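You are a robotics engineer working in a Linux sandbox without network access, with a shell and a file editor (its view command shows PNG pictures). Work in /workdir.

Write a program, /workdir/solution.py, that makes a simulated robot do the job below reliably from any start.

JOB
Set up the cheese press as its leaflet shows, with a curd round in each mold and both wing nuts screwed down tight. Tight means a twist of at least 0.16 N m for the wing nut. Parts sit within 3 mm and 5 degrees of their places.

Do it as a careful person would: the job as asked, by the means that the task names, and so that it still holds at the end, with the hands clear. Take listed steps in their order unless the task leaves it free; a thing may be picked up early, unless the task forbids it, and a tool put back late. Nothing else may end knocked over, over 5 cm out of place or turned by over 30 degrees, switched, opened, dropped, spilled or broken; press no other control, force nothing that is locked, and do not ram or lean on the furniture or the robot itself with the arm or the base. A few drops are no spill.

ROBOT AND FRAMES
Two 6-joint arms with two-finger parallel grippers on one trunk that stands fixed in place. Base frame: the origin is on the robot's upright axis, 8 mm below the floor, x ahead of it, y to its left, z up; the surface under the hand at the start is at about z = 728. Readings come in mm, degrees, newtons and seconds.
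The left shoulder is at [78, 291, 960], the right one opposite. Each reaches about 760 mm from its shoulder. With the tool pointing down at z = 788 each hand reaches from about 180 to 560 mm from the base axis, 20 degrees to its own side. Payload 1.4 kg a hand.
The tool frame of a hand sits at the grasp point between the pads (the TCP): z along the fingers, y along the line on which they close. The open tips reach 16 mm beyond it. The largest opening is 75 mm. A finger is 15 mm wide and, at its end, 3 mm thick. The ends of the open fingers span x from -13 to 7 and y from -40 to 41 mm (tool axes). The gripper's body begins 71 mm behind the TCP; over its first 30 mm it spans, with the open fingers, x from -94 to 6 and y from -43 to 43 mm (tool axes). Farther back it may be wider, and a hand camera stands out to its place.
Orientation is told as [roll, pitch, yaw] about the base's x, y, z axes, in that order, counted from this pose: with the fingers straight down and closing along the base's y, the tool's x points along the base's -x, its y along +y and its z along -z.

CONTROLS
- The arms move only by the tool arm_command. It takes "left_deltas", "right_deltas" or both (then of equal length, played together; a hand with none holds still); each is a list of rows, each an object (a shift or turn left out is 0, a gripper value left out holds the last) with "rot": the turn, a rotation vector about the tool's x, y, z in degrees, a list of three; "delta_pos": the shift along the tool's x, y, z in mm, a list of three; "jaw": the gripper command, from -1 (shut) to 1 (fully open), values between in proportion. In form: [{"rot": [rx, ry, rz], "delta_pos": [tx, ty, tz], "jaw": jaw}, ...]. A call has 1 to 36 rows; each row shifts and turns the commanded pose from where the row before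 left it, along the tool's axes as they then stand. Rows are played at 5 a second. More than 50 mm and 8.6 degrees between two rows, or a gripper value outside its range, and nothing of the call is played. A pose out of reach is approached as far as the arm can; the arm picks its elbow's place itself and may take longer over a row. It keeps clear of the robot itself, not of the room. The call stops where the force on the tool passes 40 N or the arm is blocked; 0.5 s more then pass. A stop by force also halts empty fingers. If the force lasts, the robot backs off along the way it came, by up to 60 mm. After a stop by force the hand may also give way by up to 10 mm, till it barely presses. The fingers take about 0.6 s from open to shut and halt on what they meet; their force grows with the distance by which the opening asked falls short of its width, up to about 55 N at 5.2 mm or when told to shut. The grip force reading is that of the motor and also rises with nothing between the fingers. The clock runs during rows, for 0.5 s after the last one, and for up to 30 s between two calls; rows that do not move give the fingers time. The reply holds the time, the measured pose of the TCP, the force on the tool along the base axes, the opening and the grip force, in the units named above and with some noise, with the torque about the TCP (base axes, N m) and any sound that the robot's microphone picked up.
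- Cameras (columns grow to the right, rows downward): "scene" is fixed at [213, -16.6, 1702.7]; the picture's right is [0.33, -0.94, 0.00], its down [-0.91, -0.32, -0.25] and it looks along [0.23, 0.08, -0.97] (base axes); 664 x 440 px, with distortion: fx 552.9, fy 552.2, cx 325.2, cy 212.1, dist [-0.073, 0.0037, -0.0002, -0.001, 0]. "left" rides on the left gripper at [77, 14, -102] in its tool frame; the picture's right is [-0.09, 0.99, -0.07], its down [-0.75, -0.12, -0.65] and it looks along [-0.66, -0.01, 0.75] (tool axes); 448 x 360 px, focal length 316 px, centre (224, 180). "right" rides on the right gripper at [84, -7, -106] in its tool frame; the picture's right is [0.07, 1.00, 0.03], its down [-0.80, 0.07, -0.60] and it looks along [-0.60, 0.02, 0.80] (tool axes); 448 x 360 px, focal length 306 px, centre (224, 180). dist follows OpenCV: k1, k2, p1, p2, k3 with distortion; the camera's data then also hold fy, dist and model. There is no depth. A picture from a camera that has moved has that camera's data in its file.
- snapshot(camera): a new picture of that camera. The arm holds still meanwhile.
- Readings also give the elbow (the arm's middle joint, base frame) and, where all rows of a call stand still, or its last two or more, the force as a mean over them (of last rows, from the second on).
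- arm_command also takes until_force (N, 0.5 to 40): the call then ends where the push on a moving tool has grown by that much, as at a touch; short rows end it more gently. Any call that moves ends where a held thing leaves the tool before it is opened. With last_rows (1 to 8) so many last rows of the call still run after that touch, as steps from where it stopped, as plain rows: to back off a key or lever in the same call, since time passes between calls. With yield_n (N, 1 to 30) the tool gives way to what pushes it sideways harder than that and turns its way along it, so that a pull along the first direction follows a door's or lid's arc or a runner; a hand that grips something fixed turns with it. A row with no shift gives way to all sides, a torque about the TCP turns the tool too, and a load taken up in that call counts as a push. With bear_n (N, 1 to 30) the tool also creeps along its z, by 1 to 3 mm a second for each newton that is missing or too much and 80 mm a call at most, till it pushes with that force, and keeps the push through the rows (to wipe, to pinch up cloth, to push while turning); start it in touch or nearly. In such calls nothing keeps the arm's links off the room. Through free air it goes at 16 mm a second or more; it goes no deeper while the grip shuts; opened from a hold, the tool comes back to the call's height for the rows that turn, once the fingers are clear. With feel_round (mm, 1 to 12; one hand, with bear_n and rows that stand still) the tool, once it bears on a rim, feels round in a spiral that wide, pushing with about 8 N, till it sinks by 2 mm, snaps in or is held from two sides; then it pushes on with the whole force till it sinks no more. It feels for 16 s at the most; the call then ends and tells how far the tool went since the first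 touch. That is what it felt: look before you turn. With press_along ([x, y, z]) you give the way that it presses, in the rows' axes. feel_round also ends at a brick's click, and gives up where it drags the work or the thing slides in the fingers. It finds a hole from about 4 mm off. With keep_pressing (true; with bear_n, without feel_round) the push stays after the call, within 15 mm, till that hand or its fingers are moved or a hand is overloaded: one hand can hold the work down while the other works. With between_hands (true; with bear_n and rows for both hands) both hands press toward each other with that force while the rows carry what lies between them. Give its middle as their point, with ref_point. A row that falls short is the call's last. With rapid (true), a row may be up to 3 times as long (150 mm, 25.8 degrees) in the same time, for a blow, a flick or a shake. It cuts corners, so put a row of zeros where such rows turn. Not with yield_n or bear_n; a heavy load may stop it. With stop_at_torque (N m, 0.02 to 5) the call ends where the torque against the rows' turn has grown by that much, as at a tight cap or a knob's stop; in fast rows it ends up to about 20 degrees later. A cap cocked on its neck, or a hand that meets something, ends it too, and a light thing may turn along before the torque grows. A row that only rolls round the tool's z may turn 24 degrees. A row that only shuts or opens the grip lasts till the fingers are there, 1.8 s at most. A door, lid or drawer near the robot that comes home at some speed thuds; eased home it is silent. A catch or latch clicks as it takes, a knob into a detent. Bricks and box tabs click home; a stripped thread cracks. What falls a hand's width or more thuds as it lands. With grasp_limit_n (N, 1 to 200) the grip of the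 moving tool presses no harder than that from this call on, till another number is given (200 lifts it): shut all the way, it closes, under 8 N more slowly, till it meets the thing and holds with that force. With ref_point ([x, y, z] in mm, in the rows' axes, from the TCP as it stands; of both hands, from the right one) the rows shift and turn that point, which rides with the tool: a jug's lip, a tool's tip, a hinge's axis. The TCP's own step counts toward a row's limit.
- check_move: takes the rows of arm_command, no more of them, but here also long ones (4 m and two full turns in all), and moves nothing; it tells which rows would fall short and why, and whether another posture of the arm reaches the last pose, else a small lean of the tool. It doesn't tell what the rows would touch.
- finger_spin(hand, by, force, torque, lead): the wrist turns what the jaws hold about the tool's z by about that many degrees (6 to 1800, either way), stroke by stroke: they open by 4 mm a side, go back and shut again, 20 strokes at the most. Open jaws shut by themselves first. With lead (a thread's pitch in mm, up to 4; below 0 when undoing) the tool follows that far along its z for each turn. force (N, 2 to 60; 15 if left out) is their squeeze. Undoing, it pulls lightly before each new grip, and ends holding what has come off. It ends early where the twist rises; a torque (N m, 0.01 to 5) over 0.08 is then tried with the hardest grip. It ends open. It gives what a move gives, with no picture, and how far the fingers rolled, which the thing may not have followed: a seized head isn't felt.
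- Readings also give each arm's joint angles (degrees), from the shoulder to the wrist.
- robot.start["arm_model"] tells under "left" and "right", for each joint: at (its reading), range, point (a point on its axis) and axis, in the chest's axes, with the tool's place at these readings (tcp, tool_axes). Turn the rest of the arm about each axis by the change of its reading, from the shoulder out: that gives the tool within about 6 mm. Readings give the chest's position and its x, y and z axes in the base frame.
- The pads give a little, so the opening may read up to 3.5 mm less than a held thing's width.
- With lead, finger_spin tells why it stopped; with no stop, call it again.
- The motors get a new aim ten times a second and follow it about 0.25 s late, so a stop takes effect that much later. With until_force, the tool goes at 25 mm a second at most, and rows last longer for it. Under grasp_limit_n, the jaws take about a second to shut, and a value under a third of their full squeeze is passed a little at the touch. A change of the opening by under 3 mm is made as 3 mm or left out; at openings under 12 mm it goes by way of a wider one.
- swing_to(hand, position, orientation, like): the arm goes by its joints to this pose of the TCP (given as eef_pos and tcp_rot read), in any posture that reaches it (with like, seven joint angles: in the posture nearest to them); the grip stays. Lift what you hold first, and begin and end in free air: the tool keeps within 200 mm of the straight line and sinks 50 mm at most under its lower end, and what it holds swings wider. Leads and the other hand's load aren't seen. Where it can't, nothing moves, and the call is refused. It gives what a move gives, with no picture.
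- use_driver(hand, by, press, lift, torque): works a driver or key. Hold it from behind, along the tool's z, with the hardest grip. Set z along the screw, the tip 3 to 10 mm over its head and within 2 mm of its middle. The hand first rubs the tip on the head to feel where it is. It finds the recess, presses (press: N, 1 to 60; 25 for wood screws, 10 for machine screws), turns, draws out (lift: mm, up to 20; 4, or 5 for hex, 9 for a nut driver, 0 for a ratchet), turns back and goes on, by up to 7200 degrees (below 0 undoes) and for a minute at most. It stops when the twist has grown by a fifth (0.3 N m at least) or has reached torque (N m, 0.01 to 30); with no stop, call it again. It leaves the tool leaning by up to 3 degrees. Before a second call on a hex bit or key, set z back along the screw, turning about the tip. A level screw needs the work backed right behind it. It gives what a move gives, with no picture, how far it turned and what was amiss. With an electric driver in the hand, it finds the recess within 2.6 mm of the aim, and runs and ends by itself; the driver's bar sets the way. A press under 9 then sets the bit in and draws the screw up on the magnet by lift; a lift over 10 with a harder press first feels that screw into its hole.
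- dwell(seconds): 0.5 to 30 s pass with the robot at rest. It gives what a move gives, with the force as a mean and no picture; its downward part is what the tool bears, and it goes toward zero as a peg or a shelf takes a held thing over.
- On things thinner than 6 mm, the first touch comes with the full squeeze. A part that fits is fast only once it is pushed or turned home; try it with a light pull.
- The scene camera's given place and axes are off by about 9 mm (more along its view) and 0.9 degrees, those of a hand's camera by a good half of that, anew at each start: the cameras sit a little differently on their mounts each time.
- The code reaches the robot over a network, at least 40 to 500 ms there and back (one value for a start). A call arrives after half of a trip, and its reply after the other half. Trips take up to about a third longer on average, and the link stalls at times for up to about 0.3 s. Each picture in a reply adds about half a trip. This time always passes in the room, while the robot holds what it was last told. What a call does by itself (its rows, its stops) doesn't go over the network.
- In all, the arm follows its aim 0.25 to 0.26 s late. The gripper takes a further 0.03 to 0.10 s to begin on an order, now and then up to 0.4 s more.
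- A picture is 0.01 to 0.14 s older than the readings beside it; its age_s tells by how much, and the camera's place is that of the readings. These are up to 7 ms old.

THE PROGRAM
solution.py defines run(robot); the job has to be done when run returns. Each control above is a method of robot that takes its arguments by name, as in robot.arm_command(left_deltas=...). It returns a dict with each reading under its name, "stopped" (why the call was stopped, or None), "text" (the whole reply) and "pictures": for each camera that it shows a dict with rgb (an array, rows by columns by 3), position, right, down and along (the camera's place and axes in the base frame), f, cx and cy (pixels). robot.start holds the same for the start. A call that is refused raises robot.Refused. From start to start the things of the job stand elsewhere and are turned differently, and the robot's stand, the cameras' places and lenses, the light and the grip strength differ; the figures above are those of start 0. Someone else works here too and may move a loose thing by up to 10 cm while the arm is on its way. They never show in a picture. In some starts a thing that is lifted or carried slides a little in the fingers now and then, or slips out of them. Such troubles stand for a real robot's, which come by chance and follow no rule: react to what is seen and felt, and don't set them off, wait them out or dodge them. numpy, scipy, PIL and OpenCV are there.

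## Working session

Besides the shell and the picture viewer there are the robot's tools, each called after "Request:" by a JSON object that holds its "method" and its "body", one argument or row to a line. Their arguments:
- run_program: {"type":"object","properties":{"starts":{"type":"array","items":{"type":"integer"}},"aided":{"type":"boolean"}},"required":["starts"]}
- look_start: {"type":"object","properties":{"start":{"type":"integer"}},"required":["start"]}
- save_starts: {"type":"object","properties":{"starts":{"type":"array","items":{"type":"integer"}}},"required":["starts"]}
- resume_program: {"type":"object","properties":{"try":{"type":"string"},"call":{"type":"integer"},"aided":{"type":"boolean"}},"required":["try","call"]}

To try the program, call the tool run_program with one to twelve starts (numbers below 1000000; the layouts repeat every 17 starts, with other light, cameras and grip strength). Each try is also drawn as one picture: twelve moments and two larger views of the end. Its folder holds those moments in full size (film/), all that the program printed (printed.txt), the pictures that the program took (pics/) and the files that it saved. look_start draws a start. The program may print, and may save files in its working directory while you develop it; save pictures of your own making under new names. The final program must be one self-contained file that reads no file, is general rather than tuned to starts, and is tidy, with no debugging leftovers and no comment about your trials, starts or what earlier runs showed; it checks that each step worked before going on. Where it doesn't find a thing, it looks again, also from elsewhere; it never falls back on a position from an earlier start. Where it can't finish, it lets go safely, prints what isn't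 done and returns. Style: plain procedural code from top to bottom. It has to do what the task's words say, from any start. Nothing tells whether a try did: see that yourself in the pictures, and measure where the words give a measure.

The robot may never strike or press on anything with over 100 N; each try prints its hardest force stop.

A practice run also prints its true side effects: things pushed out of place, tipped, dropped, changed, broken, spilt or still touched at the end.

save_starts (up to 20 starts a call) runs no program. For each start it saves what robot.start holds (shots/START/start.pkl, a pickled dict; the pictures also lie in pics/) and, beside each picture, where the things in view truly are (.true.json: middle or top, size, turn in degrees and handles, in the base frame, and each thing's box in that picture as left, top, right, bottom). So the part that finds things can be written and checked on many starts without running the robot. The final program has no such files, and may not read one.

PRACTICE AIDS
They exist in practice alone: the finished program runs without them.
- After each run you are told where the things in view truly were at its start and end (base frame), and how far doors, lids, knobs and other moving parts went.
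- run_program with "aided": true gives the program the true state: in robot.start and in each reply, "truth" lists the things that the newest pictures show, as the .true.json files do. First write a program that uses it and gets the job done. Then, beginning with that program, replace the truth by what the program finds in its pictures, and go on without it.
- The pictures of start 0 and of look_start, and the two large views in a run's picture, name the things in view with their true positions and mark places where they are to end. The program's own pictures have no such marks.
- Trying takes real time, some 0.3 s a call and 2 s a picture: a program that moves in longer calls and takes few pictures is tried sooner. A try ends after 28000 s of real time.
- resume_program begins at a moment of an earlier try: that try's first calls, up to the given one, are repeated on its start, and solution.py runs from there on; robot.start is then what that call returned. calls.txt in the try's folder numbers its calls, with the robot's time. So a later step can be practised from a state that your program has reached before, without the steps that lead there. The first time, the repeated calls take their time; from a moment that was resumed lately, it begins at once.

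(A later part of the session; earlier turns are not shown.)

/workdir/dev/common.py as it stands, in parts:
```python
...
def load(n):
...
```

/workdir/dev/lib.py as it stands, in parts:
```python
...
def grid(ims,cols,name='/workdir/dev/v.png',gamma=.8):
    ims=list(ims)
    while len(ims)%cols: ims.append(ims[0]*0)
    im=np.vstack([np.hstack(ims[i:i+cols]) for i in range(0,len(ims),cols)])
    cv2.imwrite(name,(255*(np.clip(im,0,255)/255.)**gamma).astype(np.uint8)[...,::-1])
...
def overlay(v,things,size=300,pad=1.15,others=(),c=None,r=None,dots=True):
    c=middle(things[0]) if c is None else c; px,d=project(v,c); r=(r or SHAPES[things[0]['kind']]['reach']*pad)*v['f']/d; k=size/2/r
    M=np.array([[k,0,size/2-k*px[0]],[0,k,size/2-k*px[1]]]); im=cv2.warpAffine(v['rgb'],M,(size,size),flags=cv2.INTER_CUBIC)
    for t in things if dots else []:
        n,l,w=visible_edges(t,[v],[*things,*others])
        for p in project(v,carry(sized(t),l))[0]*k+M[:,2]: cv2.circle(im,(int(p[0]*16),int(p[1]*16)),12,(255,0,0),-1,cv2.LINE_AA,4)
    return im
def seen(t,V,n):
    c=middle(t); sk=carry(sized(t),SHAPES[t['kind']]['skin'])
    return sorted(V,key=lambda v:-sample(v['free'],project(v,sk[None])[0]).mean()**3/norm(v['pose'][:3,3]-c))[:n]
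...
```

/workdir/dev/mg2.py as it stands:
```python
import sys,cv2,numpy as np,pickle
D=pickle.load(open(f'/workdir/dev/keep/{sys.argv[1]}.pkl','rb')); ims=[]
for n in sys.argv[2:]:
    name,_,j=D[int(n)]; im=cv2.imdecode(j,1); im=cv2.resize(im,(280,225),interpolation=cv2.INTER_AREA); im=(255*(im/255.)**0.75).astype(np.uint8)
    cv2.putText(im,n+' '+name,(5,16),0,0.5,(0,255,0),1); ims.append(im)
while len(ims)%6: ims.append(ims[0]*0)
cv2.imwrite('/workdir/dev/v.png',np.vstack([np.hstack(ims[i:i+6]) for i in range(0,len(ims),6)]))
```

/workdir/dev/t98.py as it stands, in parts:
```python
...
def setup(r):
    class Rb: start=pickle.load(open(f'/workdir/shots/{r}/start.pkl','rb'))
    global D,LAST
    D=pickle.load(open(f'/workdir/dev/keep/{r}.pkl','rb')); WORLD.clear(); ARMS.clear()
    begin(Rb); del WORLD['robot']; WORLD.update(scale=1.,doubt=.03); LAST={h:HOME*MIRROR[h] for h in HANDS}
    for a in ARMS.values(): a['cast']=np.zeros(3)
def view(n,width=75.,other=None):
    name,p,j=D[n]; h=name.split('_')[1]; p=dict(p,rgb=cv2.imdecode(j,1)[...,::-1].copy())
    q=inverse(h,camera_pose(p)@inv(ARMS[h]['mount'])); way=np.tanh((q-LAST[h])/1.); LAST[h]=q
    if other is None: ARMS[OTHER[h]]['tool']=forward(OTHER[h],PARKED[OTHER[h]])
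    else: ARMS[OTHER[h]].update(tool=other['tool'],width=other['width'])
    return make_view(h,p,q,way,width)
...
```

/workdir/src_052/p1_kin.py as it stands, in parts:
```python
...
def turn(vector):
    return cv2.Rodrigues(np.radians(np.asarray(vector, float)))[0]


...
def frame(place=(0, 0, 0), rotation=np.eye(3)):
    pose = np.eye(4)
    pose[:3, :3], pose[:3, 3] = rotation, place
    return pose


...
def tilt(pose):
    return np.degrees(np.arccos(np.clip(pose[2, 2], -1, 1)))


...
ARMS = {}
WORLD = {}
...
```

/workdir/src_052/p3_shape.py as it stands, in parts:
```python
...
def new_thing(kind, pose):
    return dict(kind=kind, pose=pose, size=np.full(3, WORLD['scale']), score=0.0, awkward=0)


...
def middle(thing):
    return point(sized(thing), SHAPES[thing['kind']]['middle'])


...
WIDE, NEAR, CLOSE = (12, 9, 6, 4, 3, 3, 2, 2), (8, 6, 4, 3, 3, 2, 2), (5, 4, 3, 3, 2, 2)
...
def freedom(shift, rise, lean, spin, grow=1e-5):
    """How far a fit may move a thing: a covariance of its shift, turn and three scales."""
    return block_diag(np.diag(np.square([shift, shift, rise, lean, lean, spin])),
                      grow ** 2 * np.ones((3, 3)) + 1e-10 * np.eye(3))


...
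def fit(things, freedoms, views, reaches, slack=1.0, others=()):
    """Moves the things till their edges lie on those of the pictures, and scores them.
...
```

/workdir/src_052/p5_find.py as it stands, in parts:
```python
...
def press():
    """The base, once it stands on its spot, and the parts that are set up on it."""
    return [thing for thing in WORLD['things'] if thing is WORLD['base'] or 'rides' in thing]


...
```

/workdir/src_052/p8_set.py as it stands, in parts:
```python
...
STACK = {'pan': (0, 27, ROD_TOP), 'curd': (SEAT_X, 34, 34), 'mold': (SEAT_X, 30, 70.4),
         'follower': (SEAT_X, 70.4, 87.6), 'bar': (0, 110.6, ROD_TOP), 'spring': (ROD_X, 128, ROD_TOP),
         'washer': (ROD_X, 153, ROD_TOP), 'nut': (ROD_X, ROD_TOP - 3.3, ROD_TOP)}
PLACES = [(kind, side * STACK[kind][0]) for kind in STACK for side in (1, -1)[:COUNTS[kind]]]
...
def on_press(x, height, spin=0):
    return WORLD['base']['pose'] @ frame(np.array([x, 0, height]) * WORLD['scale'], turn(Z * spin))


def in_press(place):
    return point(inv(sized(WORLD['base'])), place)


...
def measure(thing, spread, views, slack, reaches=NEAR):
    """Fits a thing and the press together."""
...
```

View /workdir/dev/v.png

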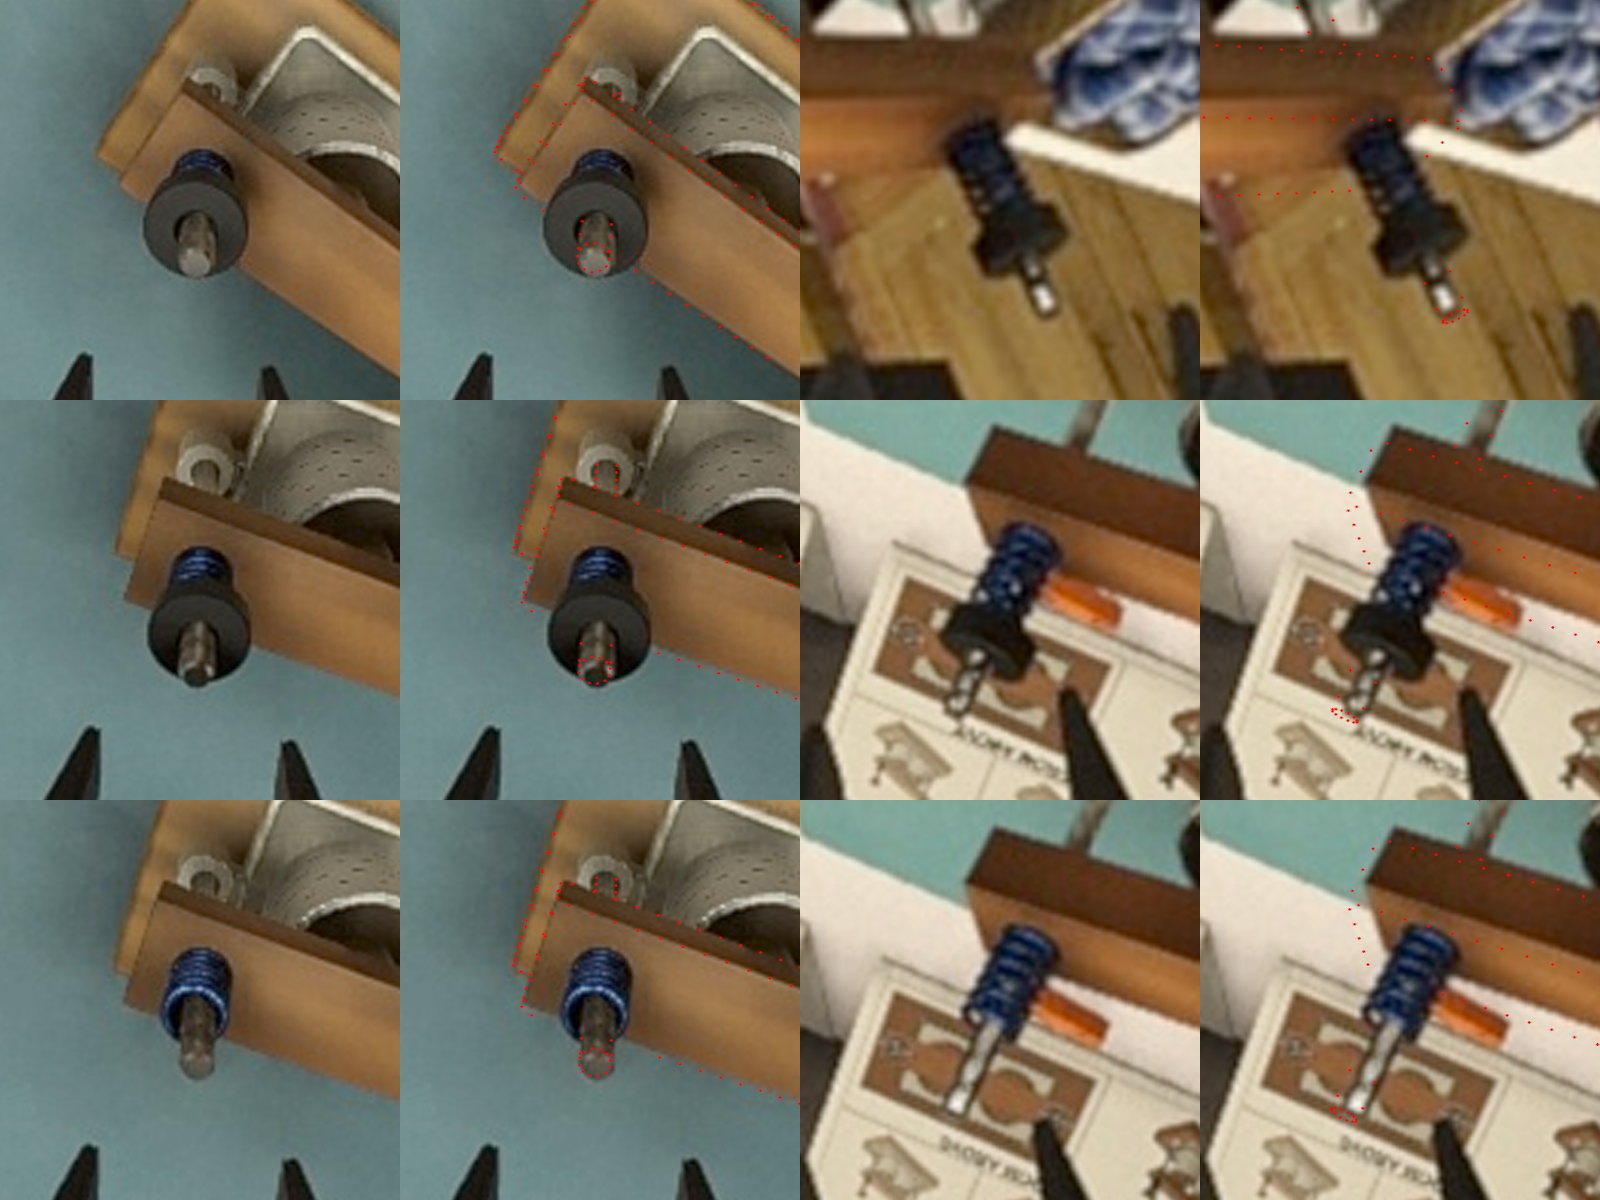

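```bash
cd /workdir/dev; python mg2.py 232 $(seq 291 4 455)
```

```text
(no output)
```

View /workdir/dev/v.png

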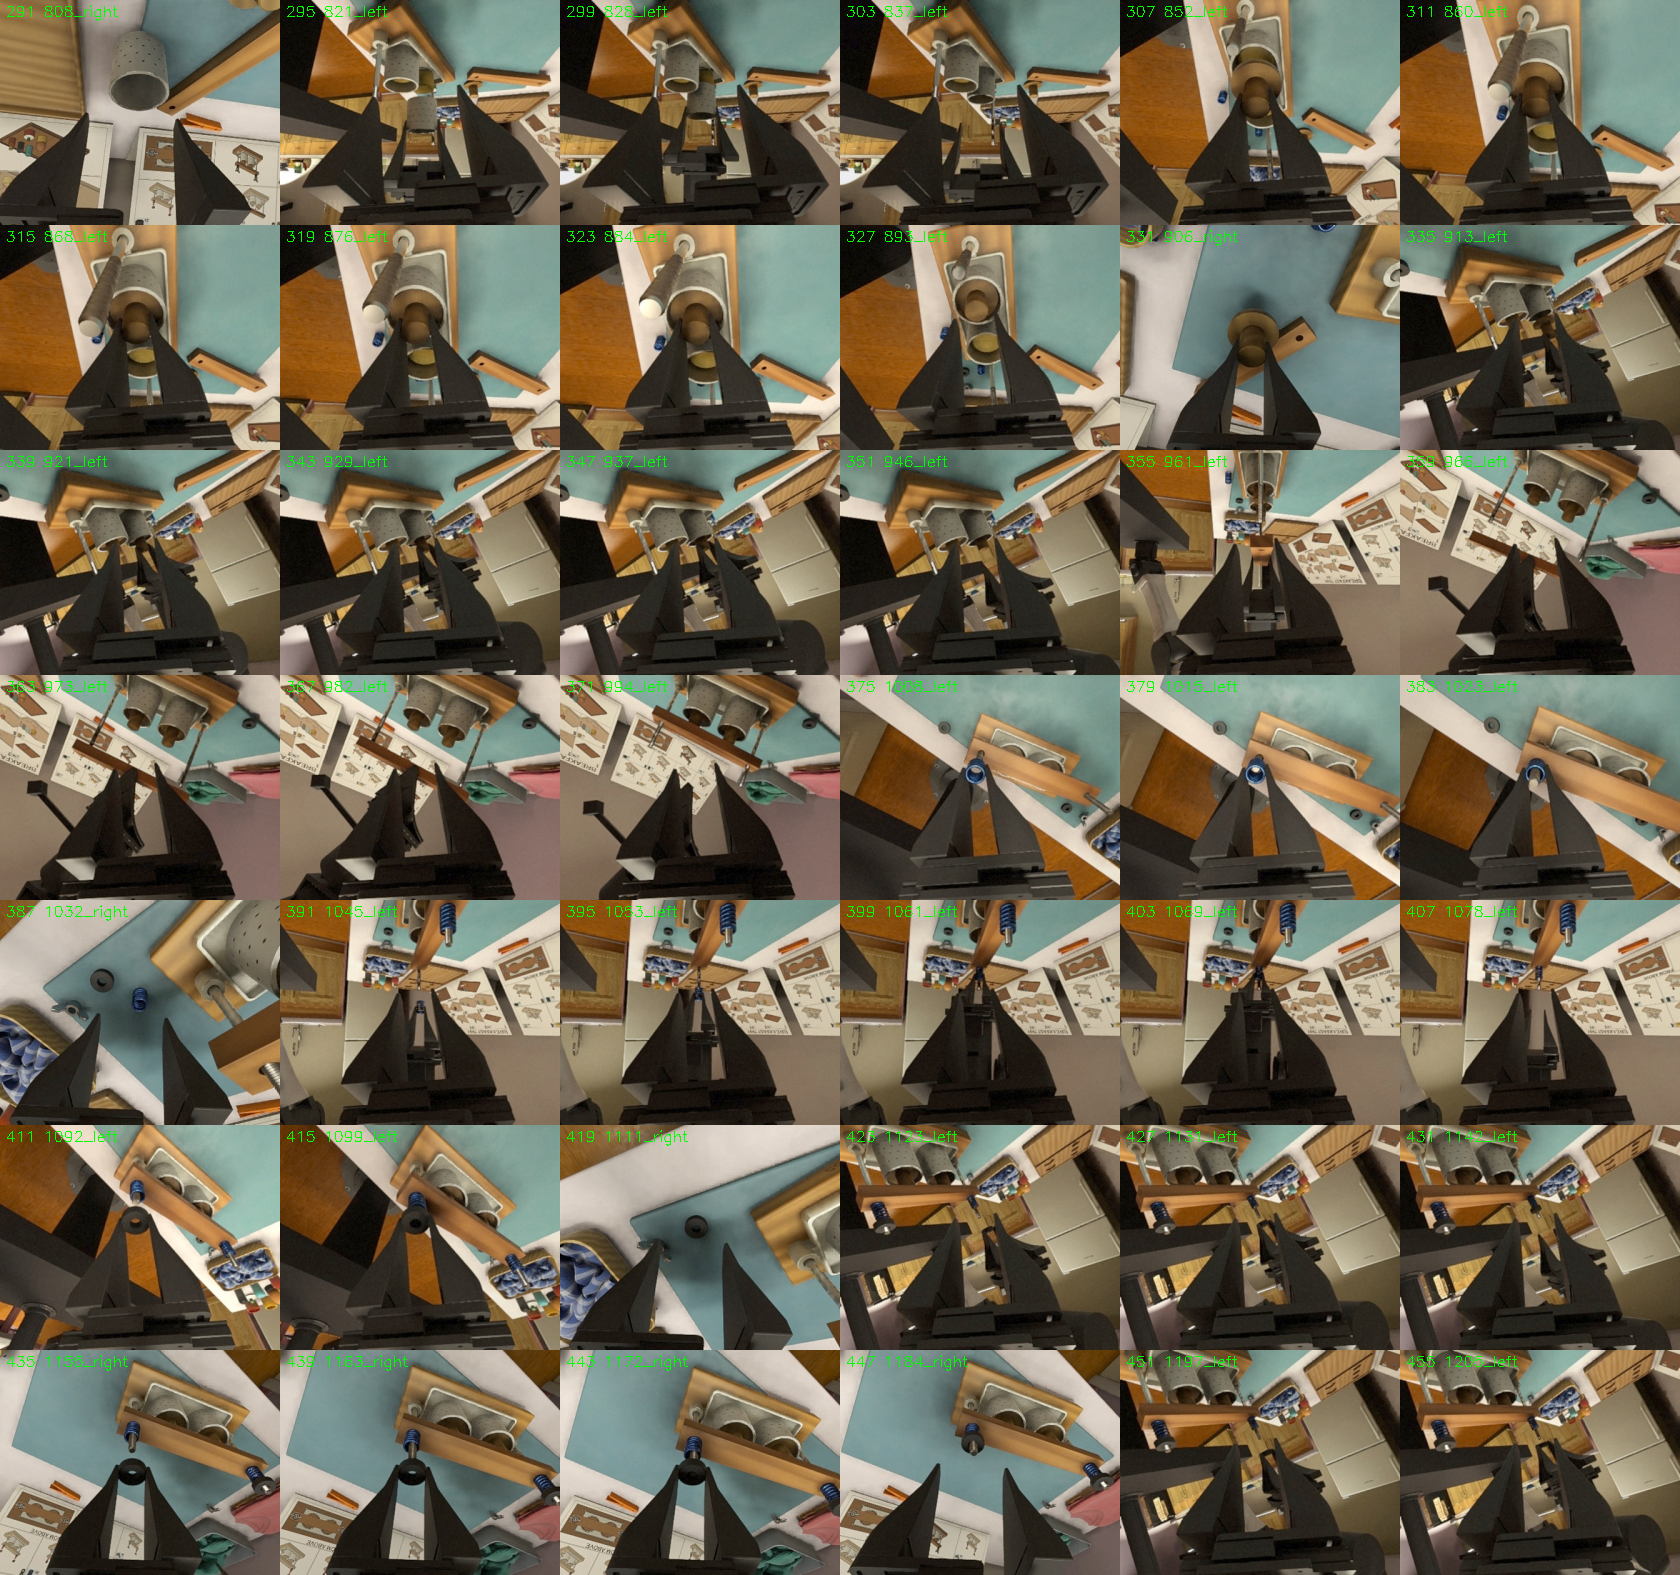

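```bash
cd /workdir/dev; cat > t100.py <<'E'
from t98 import *
setup('232'); A,W=pickle.load(open('cache/u232.pkl','rb')); ARMS.update(A); WORLD.update(W)
WORLD['scale']=1.04
b=new_thing('base',frame([390.28,-20.43,727.05],turn(Z*100))); WORLD['base']=b
ims=[]
for ns,upto in (((302,303),5),((327,328),6),((350,351),7),((359,),7),((363,),7),((370,371),8),((385,386),9),((406,407),10),((477,478),12)):
    WORLD['things']=[b]
    for pl in PLACES[:upto]: WORLD['things'].append(dict(new_thing(pl[0],on_press(pl[1],STACK[pl[0]][1])),rides=b,place=pl))
    vs=[view(n) for n in ns]
    fixed=[t for t in press() if t['kind'] in('base','pan','mold')]
    fit(fixed,[freedom(4,2,.3,2)]*len(fixed),vs,WIDE,1,press())
    out=[]
    for t in press()[1:]:
        if t['kind'] in('curd','follower','bar','pan','mold'):
            tr=dict(t,rides=None); fit([*fixed,tr],[freedom(1,1,.3,1)]*len(fixed)+[freedom(1,4,3,1)],vs,NEAR,1,[p for p in press() if p is not t]) if t['kind'] not in('pan','mold') else measure(tr,freedom(1,3,2,1),vs,1) if 0 else None
            if tr['shown'].sum()>8 if 'shown' in tr else 0: out.append('%s%+d z%.1f t%.1f s%.2f'%(t['kind'],t['place'][1],in_press(tr['pose'][:3,3])[2]-STACK[t['kind']][1],tilt(tr['pose']),tr['score']))
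    print(ns,out)
    ims.append(overlay(dict(vs[-1],pose=vs[-1]['fitted']),press(),530,c=on_press(0,80)[:3,3],r=95))
grid(ims,3)
E
python t100.py
```

```text
(302, 303) ['pan+0 z0.0 t0.0 s0.51', 'curd+33 z-0.4 t1.1 s0.40', 'curd-33 z-5.6 t0.6 s0.40', 'mold+33 z0.0 t0.1 s0.46', 'mold-33 z0.0 t0.1 s0.47']
(327, 328) ['pan+0 z0.0 t0.0 s0.49', 'curd-33 z-2.6 t0.8 s0.42', 'mold+33 z0.0 t0.0 s0.54', 'mold-33 z0.0 t0.0 s0.45', 'follower+33 z-0.3 t1.1 s0.49']
(350, 351) ['pan+0 z0.0 t0.2 s0.50', 'mold+33 z0.0 t0.2 s0.52', 'mold-33 z0.0 t0.2 s0.38', 'follower+33 z1.4 t0.2 s0.43', 'follower-33 z-1.3 t1.8 s0.44']
(359,) ['pan+0 z0.0 t0.2 s0.48', 'mold+33 z0.0 t0.2 s0.34', 'mold-33 z0.0 t0.2 s0.43', 'follower+33 z1.0 t1.3 s0.33', 'follower-33 z-1.2 t0.7 s0.27']
(363,) ['pan+0 z0.0 t0.2 s0.49', 'mold+33 z0.0 t0.2 s0.38', 'mold-33 z0.0 t0.2 s0.43', 'follower+33 z0.8 t1.0 s0.41', 'follower-33 z-1.7 t0.1 s0.33']
(370, 371) ['pan+0 z0.0 t0.1 s0.52', 'mold+33 z0.0 t0.1 s0.43', 'mold-33 z0.0 t0.1 s0.43', 'follower+33 z-0.2 t1.2 s0.23', 'follower-33 z-0.8 t0.7 s0.30', 'bar+0 z-1.5 t2.8 s0.66']
(385, 386) ['pan+0 z0.0 t0.1 s0.68', 'mold+33 z0.0 t0.2 s0.39', 'mold-33 z0.0 t0.2 s0.40', 'follower+33 z-2.2 t0.3 s0.15', 'follower-33 z-0.7 t0.3 s0.27', 'bar+0 z-1.5 t2.7 s0.61']
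(406, 407) ['pan+0 z0.0 t0.1 s0.61', 'mold+33 z0.0 t0.2 s0.39', 'mold-33 z0.0 t0.2 s0.40', 'follower+33 z0.1 t0.1 s0.18', 'follower-33 z0.1 t0.4 s0.22', 'bar+0 z-2.0 t3.2 s0.46']
(477, 478) ['pan+0 z0.0 t0.3 s0.48', 'mold+33 z0.0 t0.5 s0.46', 'mold-33 z0.0 t0.5 s0.41', 'follower+33 z0.7 t0.6 s0.20', 'follower-33 z1.1 t0.0 s0.28', 'bar+0 z-1.5 t3.3 s0.71']
```

View /workdir/dev/v.png

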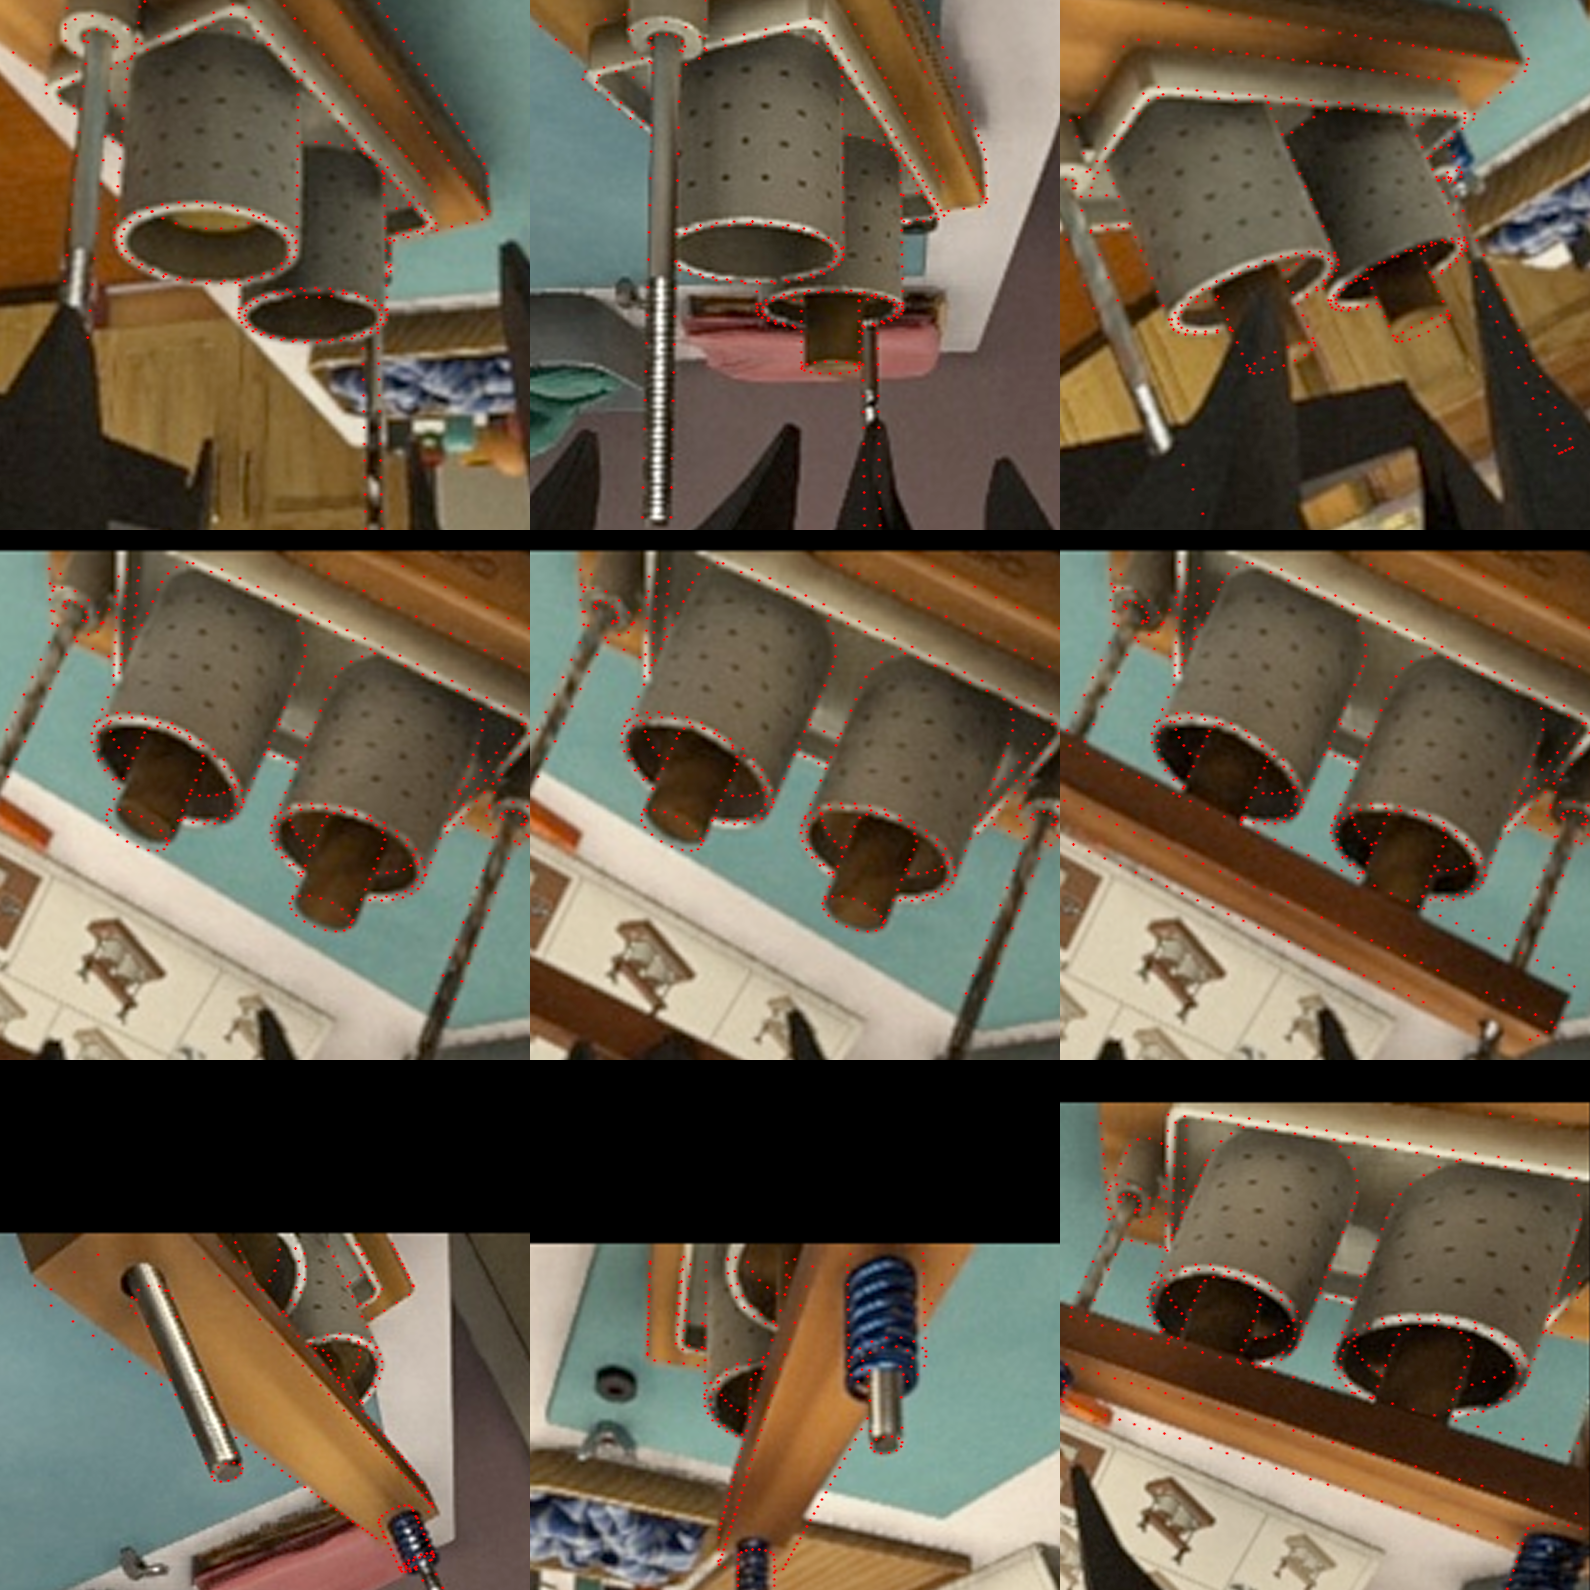

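```bash
cd /workdir/dev; cat > t101.py <<'E'
from t98 import *
setup('232'); A,W=pickle.load(open('cache/u232.pkl','rb')); ARMS.update(A); WORLD.update(W)
WORLD['scale']=1.04
b=new_thing('base',frame([390.28,-20.43,727.05],turn(Z*100))); WORLD['base']=b
ims=[]
for n in map(int,sys.argv[1:]):
    v=view(n); im=overlay(v,[b],260,c=on_press(-15,55)[:3,3],r=75,dots=False); cv2.putText(im,str(n)+' '+sys.modules['t98'].D[n][0],(5,16),0,0.5,(0,255,0),1); ims.append(im)
grid(ims,6)
E
python t101.py 250 253 256 259 262 263 266 267 272 273 280 281 284 285 286 287 288 289 294 295 298 299 301 302
```

```text
(no output)
```

View /workdir/dev/v.png

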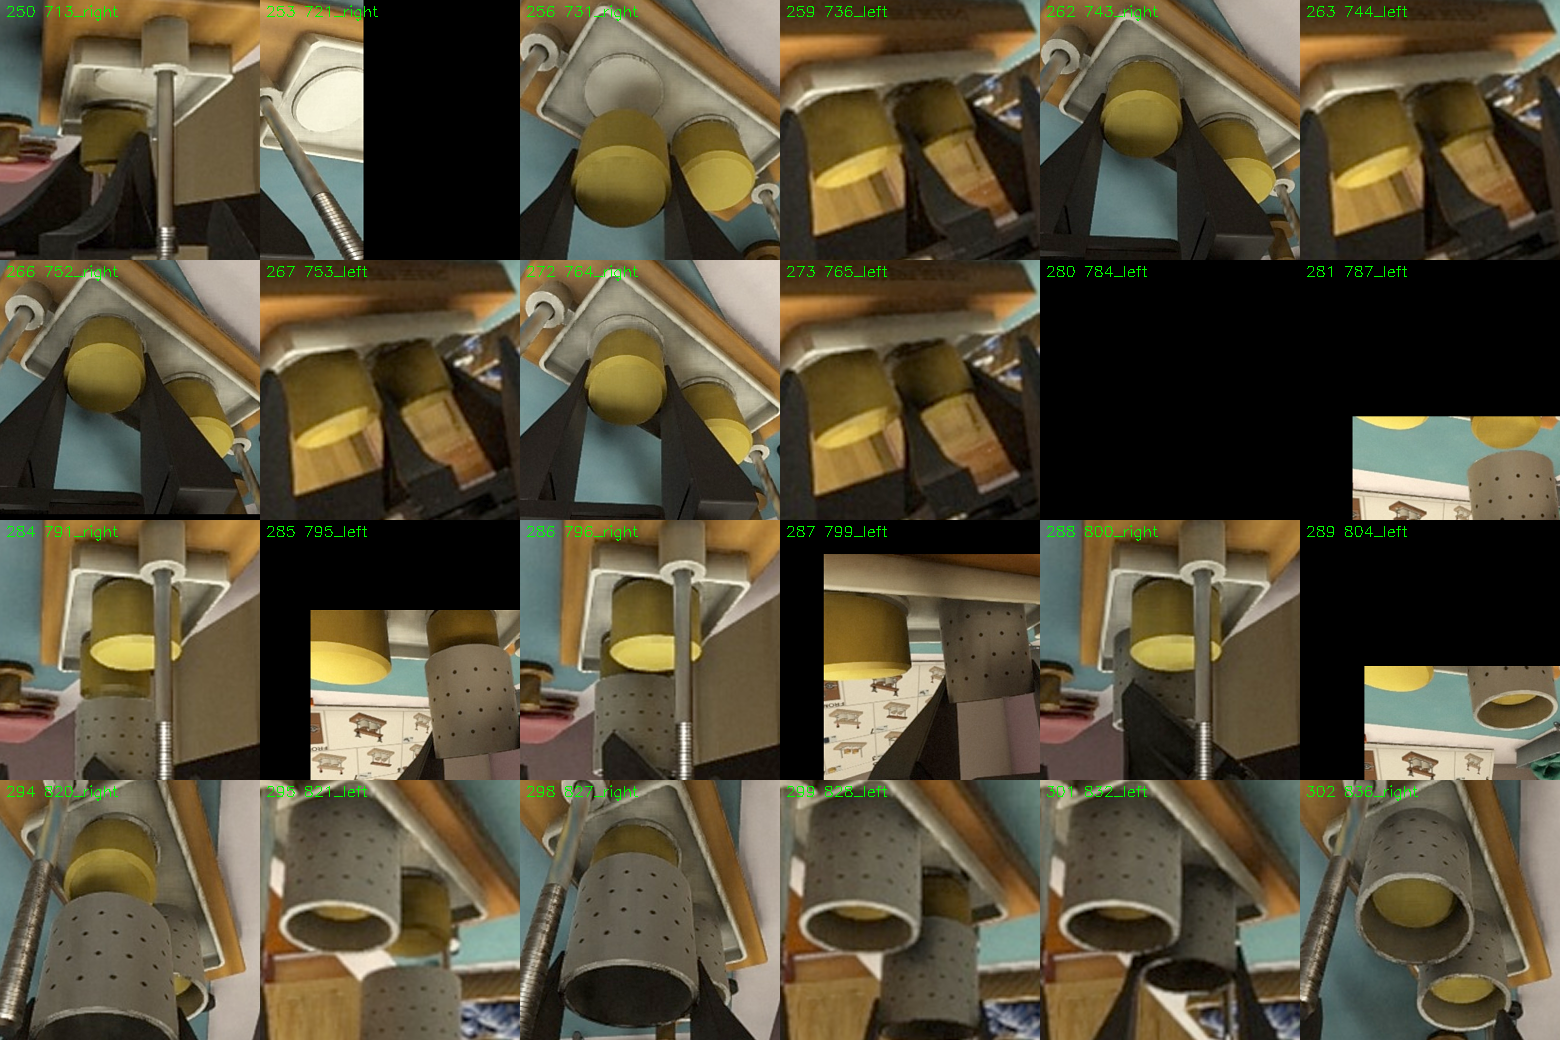

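```bash
cd /workdir/dev; cat > t102.py <<'E'
from t98 import *
setup('232'); A,W=pickle.load(open('cache/u232.pkl','rb')); ARMS.update(A); WORLD.update(W)
WORLD['scale']=1.04
b=new_thing('base',frame([390.28,-20.43,727.05],turn(Z*100))); WORLD['base']=b
ims=[]
for ns,upto in (((276,277),3),((284,287),3),((294,295),4),((302,303),5)):
    WORLD['things']=[b]
    for pl in PLACES[:upto]: WORLD['things'].append(dict(new_thing(pl[0],on_press(pl[1],STACK[pl[0]][1])),rides=b,place=pl))
    vs=[view(n) for n in ns]
    fixed=[t for t in press() if t['kind'] in('base','pan','mold')]
    fit(fixed,[freedom(4,2,.3,2)]*len(fixed),vs,WIDE,1,press())
    for t in press()[2:4]:
        tr=dict(t,rides=None); fr=freedom(1.5,.01,1,1); fr[8,8]+=.1**2
        fit([*fixed,tr],[freedom(1,1,.3,1)]*len(fixed)+[fr],vs,NEAR,1,[p for p in press() if p is not t])
        print(ns,t['place'],in_press(tr['pose'][:3,3]),tr['size']/1.04*36.4,tr['scores'],tr['shown'])
    for v in vs: ims.append(overlay(dict(v,pose=v['fitted']),press(),400,c=on_press(-20,55)[:3,3],r=60))
grid(ims,4)
E
python t102.py
```

```text
(276, 277) ('curd', 33.8) [32.81 -1.04 33.94] [36.4  36.4  35.77] [0.47 0.48] [56 71]
(276, 277) ('curd', -33.8) [-35.43  -1.72  33.7 ] [36.4  36.4  32.35] [0.58 0.42] [79 68]
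(284, 287) ('curd', 33.8) [36.52 -0.   34.67] [36.4  36.4  33.99] [0.37 0.12] [59 78]
(284, 287) ('curd', -33.8) [-32.71  -0.46  34.38] [36.4  36.4  35.64] [0.19 0.25] [68 54]
(294, 295) ('curd', 33.8) [33.94 -0.7  35.73] [36.4  36.4  35.11] [0.27 0.5 ] [18  9]
(294, 295) ('curd', -33.8) [-34.5   -1.85  35.37] [36.4 36.4 31.4] [0.35 0.42] [79 51]
(302, 303) ('curd', 33.8) [33.   -0.34 33.82] [36.4  36.4  37.26] [0.71 0.52] [20  9]
(302, 303) ('curd', -33.8) [-35.66   0.16  33.7 ] [36.4  36.4  34.16] [0.57 0.3 ] [27  4]
```

View /workdir/dev/v.png

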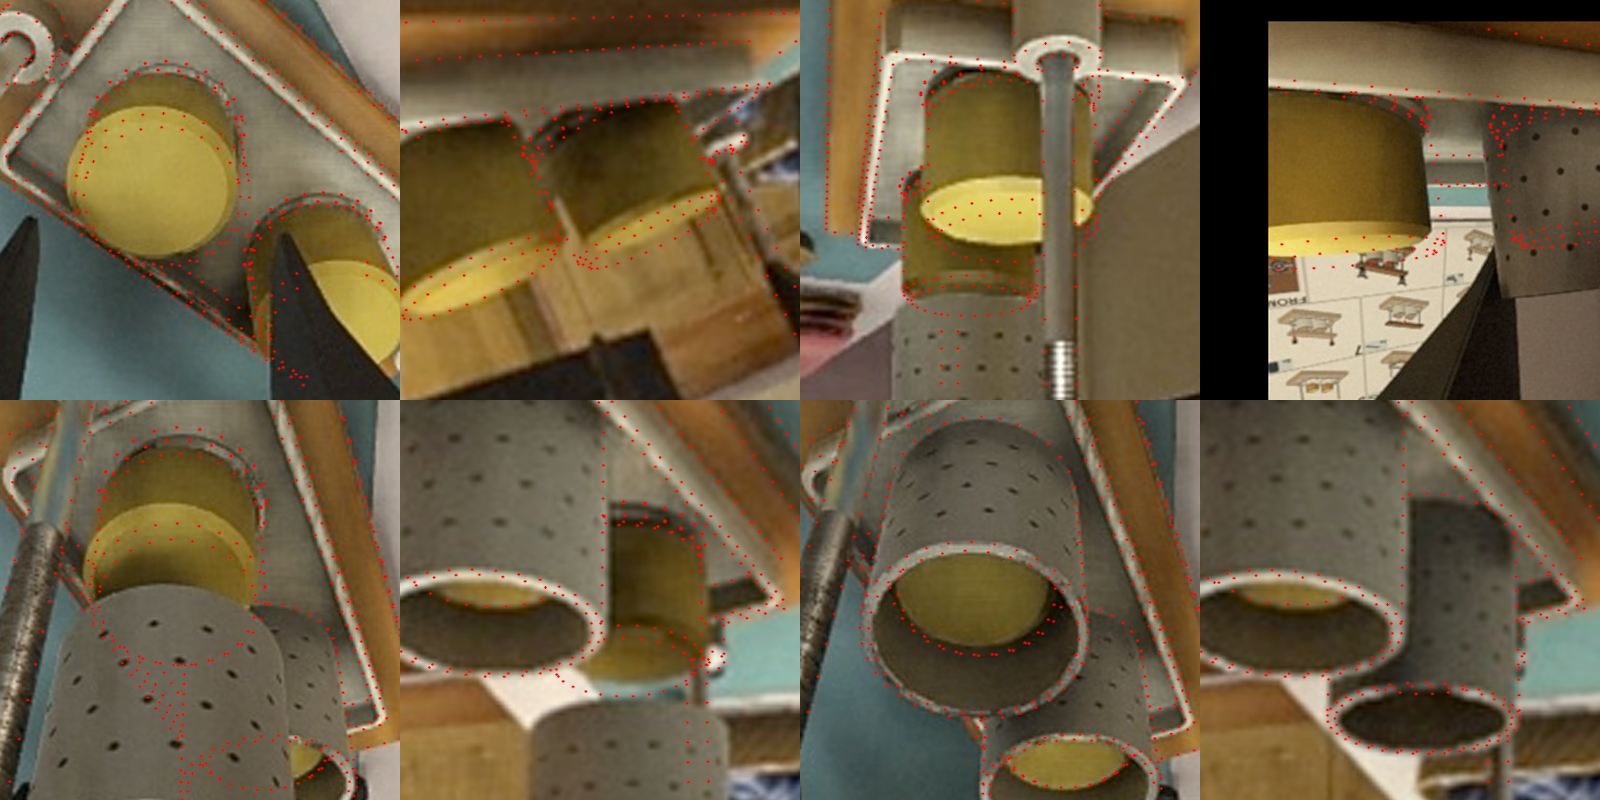

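```bash
cd /workdir/dev; cat > t103.py <<'E'
from t98 import *
setup('232'); A,W=pickle.load(open('cache/u232.pkl','rb')); ARMS.update(A); WORLD.update(W)
D=sys.modules['t98'].D
print(' '.join('%d:%s'%(n,D[n][0][:-3]) for n in range(24,260,2)))
curds=[t for t in WORLD['things'] if t['kind']=='curd']
ims=[]
V=[view(n) for n in range(1,256)]
for t in curds:
  print(middle(t),tilt(t['pose']))
  for a,b in ((0,24),(24,48),(48,80),(80,100),(100,200),(200,225),(225,240),(240,255)):
    vs=seen(t,V[a:b],5)
    tr=dict(t); fr=freedom(3,1,1,1); fr[8,8]+=.1**2
    fit([tr],[fr],vs,WIDE,1)
    print((a,b),middle(tr),tr['size']/WORLD['scale']*36.4,tr['scores'])
    im=overlay(dict(vs[0],pose=vs[0]['fitted']),[tr],200,r=50,dots=0); cv2.putText(im,str([k+1 for k,v in enumerate(V) if v is vs[0]]),(5,16),0,0.5,(0,255,0),1); ims.append(im)
grid(ims,8)
E
python t103.py
```

```text
24:064_ri 26:075_l 28:086_l 30:100_ri 32:106_ri 34:111_ri 36:117_ri 38:124_ri 40:135_ri 42:139_ri 44:147_ri 46:153_ri 48:168_l 50:174_ri 52:178_ri 54:193_l 56:197_l 58:201_l 60:206_l 62:210_l 64:214_l 66:220_ri 68:224_ri 70:228_ri 72:233_ri 74:237_ri 76:241_ri 78:247_ri 80:255_l 82:266_ri 84:270_l 86:280_l 88:285_l 90:288_l 92:291_l 94:296_l 96:302_l 98:307_l 100:313_l 102:318_l 104:323_l 106:328_l 108:334_l 110:340_l 112:345_l 114:350_l 116:355_l 118:361_l 120:367_l 122:373_l 124:379_l 126:384_l 128:391_l 130:396_l 132:401_l 134:407_l 136:412_l 138:418_l 140:423_l 142:428_l 144:433_l 146:438_l 148:443_l 150:449_l 152:454_l 154:459_l 156:464_l 158:469_l 160:474_l 162:480_l 164:485_l 166:490_l 168:499_l 170:513_l 172:521_l 174:525_l 176:529_l 178:534_l 180:538_l 182:542_l 184:547_ri 186:551_ri 188:555_ri 190:559_ri 192:564_ri 194:568_ri 196:573_l 198:578_ri 200:584_l 202:594_l 204:599_l 206:601_l 208:604_l 210:609_l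 212:614_l 214:619_l 216:624_l 218:630_l 220:636_l 222:640_l 224:644_l 226:649_l 228:654_l 230:659_l 232:663_l 234:675_l 236:679_l 238:688_l 240:692_ri 242:696_ri 244:700_ri 246:704_ri 248:708_ri 250:713_ri 252:718_ri 254:723_ri 256:731_ri 258:735_ri
[536.92 163.07 746.36] 2.581923473450083
(0, 24) [537.05 162.64 746.62] [36.4  36.4  36.54] [0.69 0.68 0.66 0.7  0.7 ]
(24, 48) [536.11 163.09 746.82] [36.4  36.4  37.82] [0.33 0.1  0.69 0.53 0.5 ]
(48, 80) [537.09 162.39 746.64] [36.4  36.4  37.01] [0.67 0.67 0.55 0.59 0.61]
(80, 100) [538.27 164.64 746.38] [36.4  36.4  36.46] [0.19 0.6  0.61 0.6  0.57]
(100, 200) [533.52 168.22 746.71] [36.4  36.4  37.37] [0.67 0.65 0.66 0.71 0.62]
(200, 225) [532.62 168.84 746.89] [36.4  36.4  36.88] [0.64 0.68 0.68 0.68 0.68]
(225, 240) [534.42 167.01 746.5 ] [36.4  36.4  36.86] [0.75 0.7  0.07 0.12 0.68]
(240, 255) [532.6  162.49 742.81] [36.4  36.4  30.58] [0.25 0.22 0.25 0.25 0.25]
[ 440.62 -172.79  746.93] 1.3198852334848623
(0, 24) [ 440.8  -173.13  747.19] [36.4  36.4  36.82] [0.74 0.7  0.69 0.72 0.69]
(24, 48) [ 440.44 -172.5   746.61] [36.4  36.4  36.39] [0.75 0.31 0.67 0.1  0.62]
(48, 80) [ 442.84 -174.41  745.56] [36.4  36.4  33.88] [0.43 0.18 0.51 0.59 0.67]
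(80, 100) [ 441.72 -172.54  746.46] [36.4  36.4  35.33] [0.66 0.65 0.06 0.07 0.06]
(100, 200) [ 443.06 -174.89  747.98] [36.4  36.4  38.19] [0.57 0.2  0.2  0.19 0.11]
(200, 225) [ 440.63 -172.63  750.08] [36.4  36.4  42.27] [0.21 0.22 0.09 0.12 0.1 ]
(225, 240) [ 446.47 -172.85  746.84] [36.4  36.4  35.08] [0.15 0.19 0.19 0.16 0.5 ]
(240, 255) [ 442.79 -174.67  744.55] [36.4  36.4  32.62] [0.65 0.1  0.63 0.71 0.72]
```

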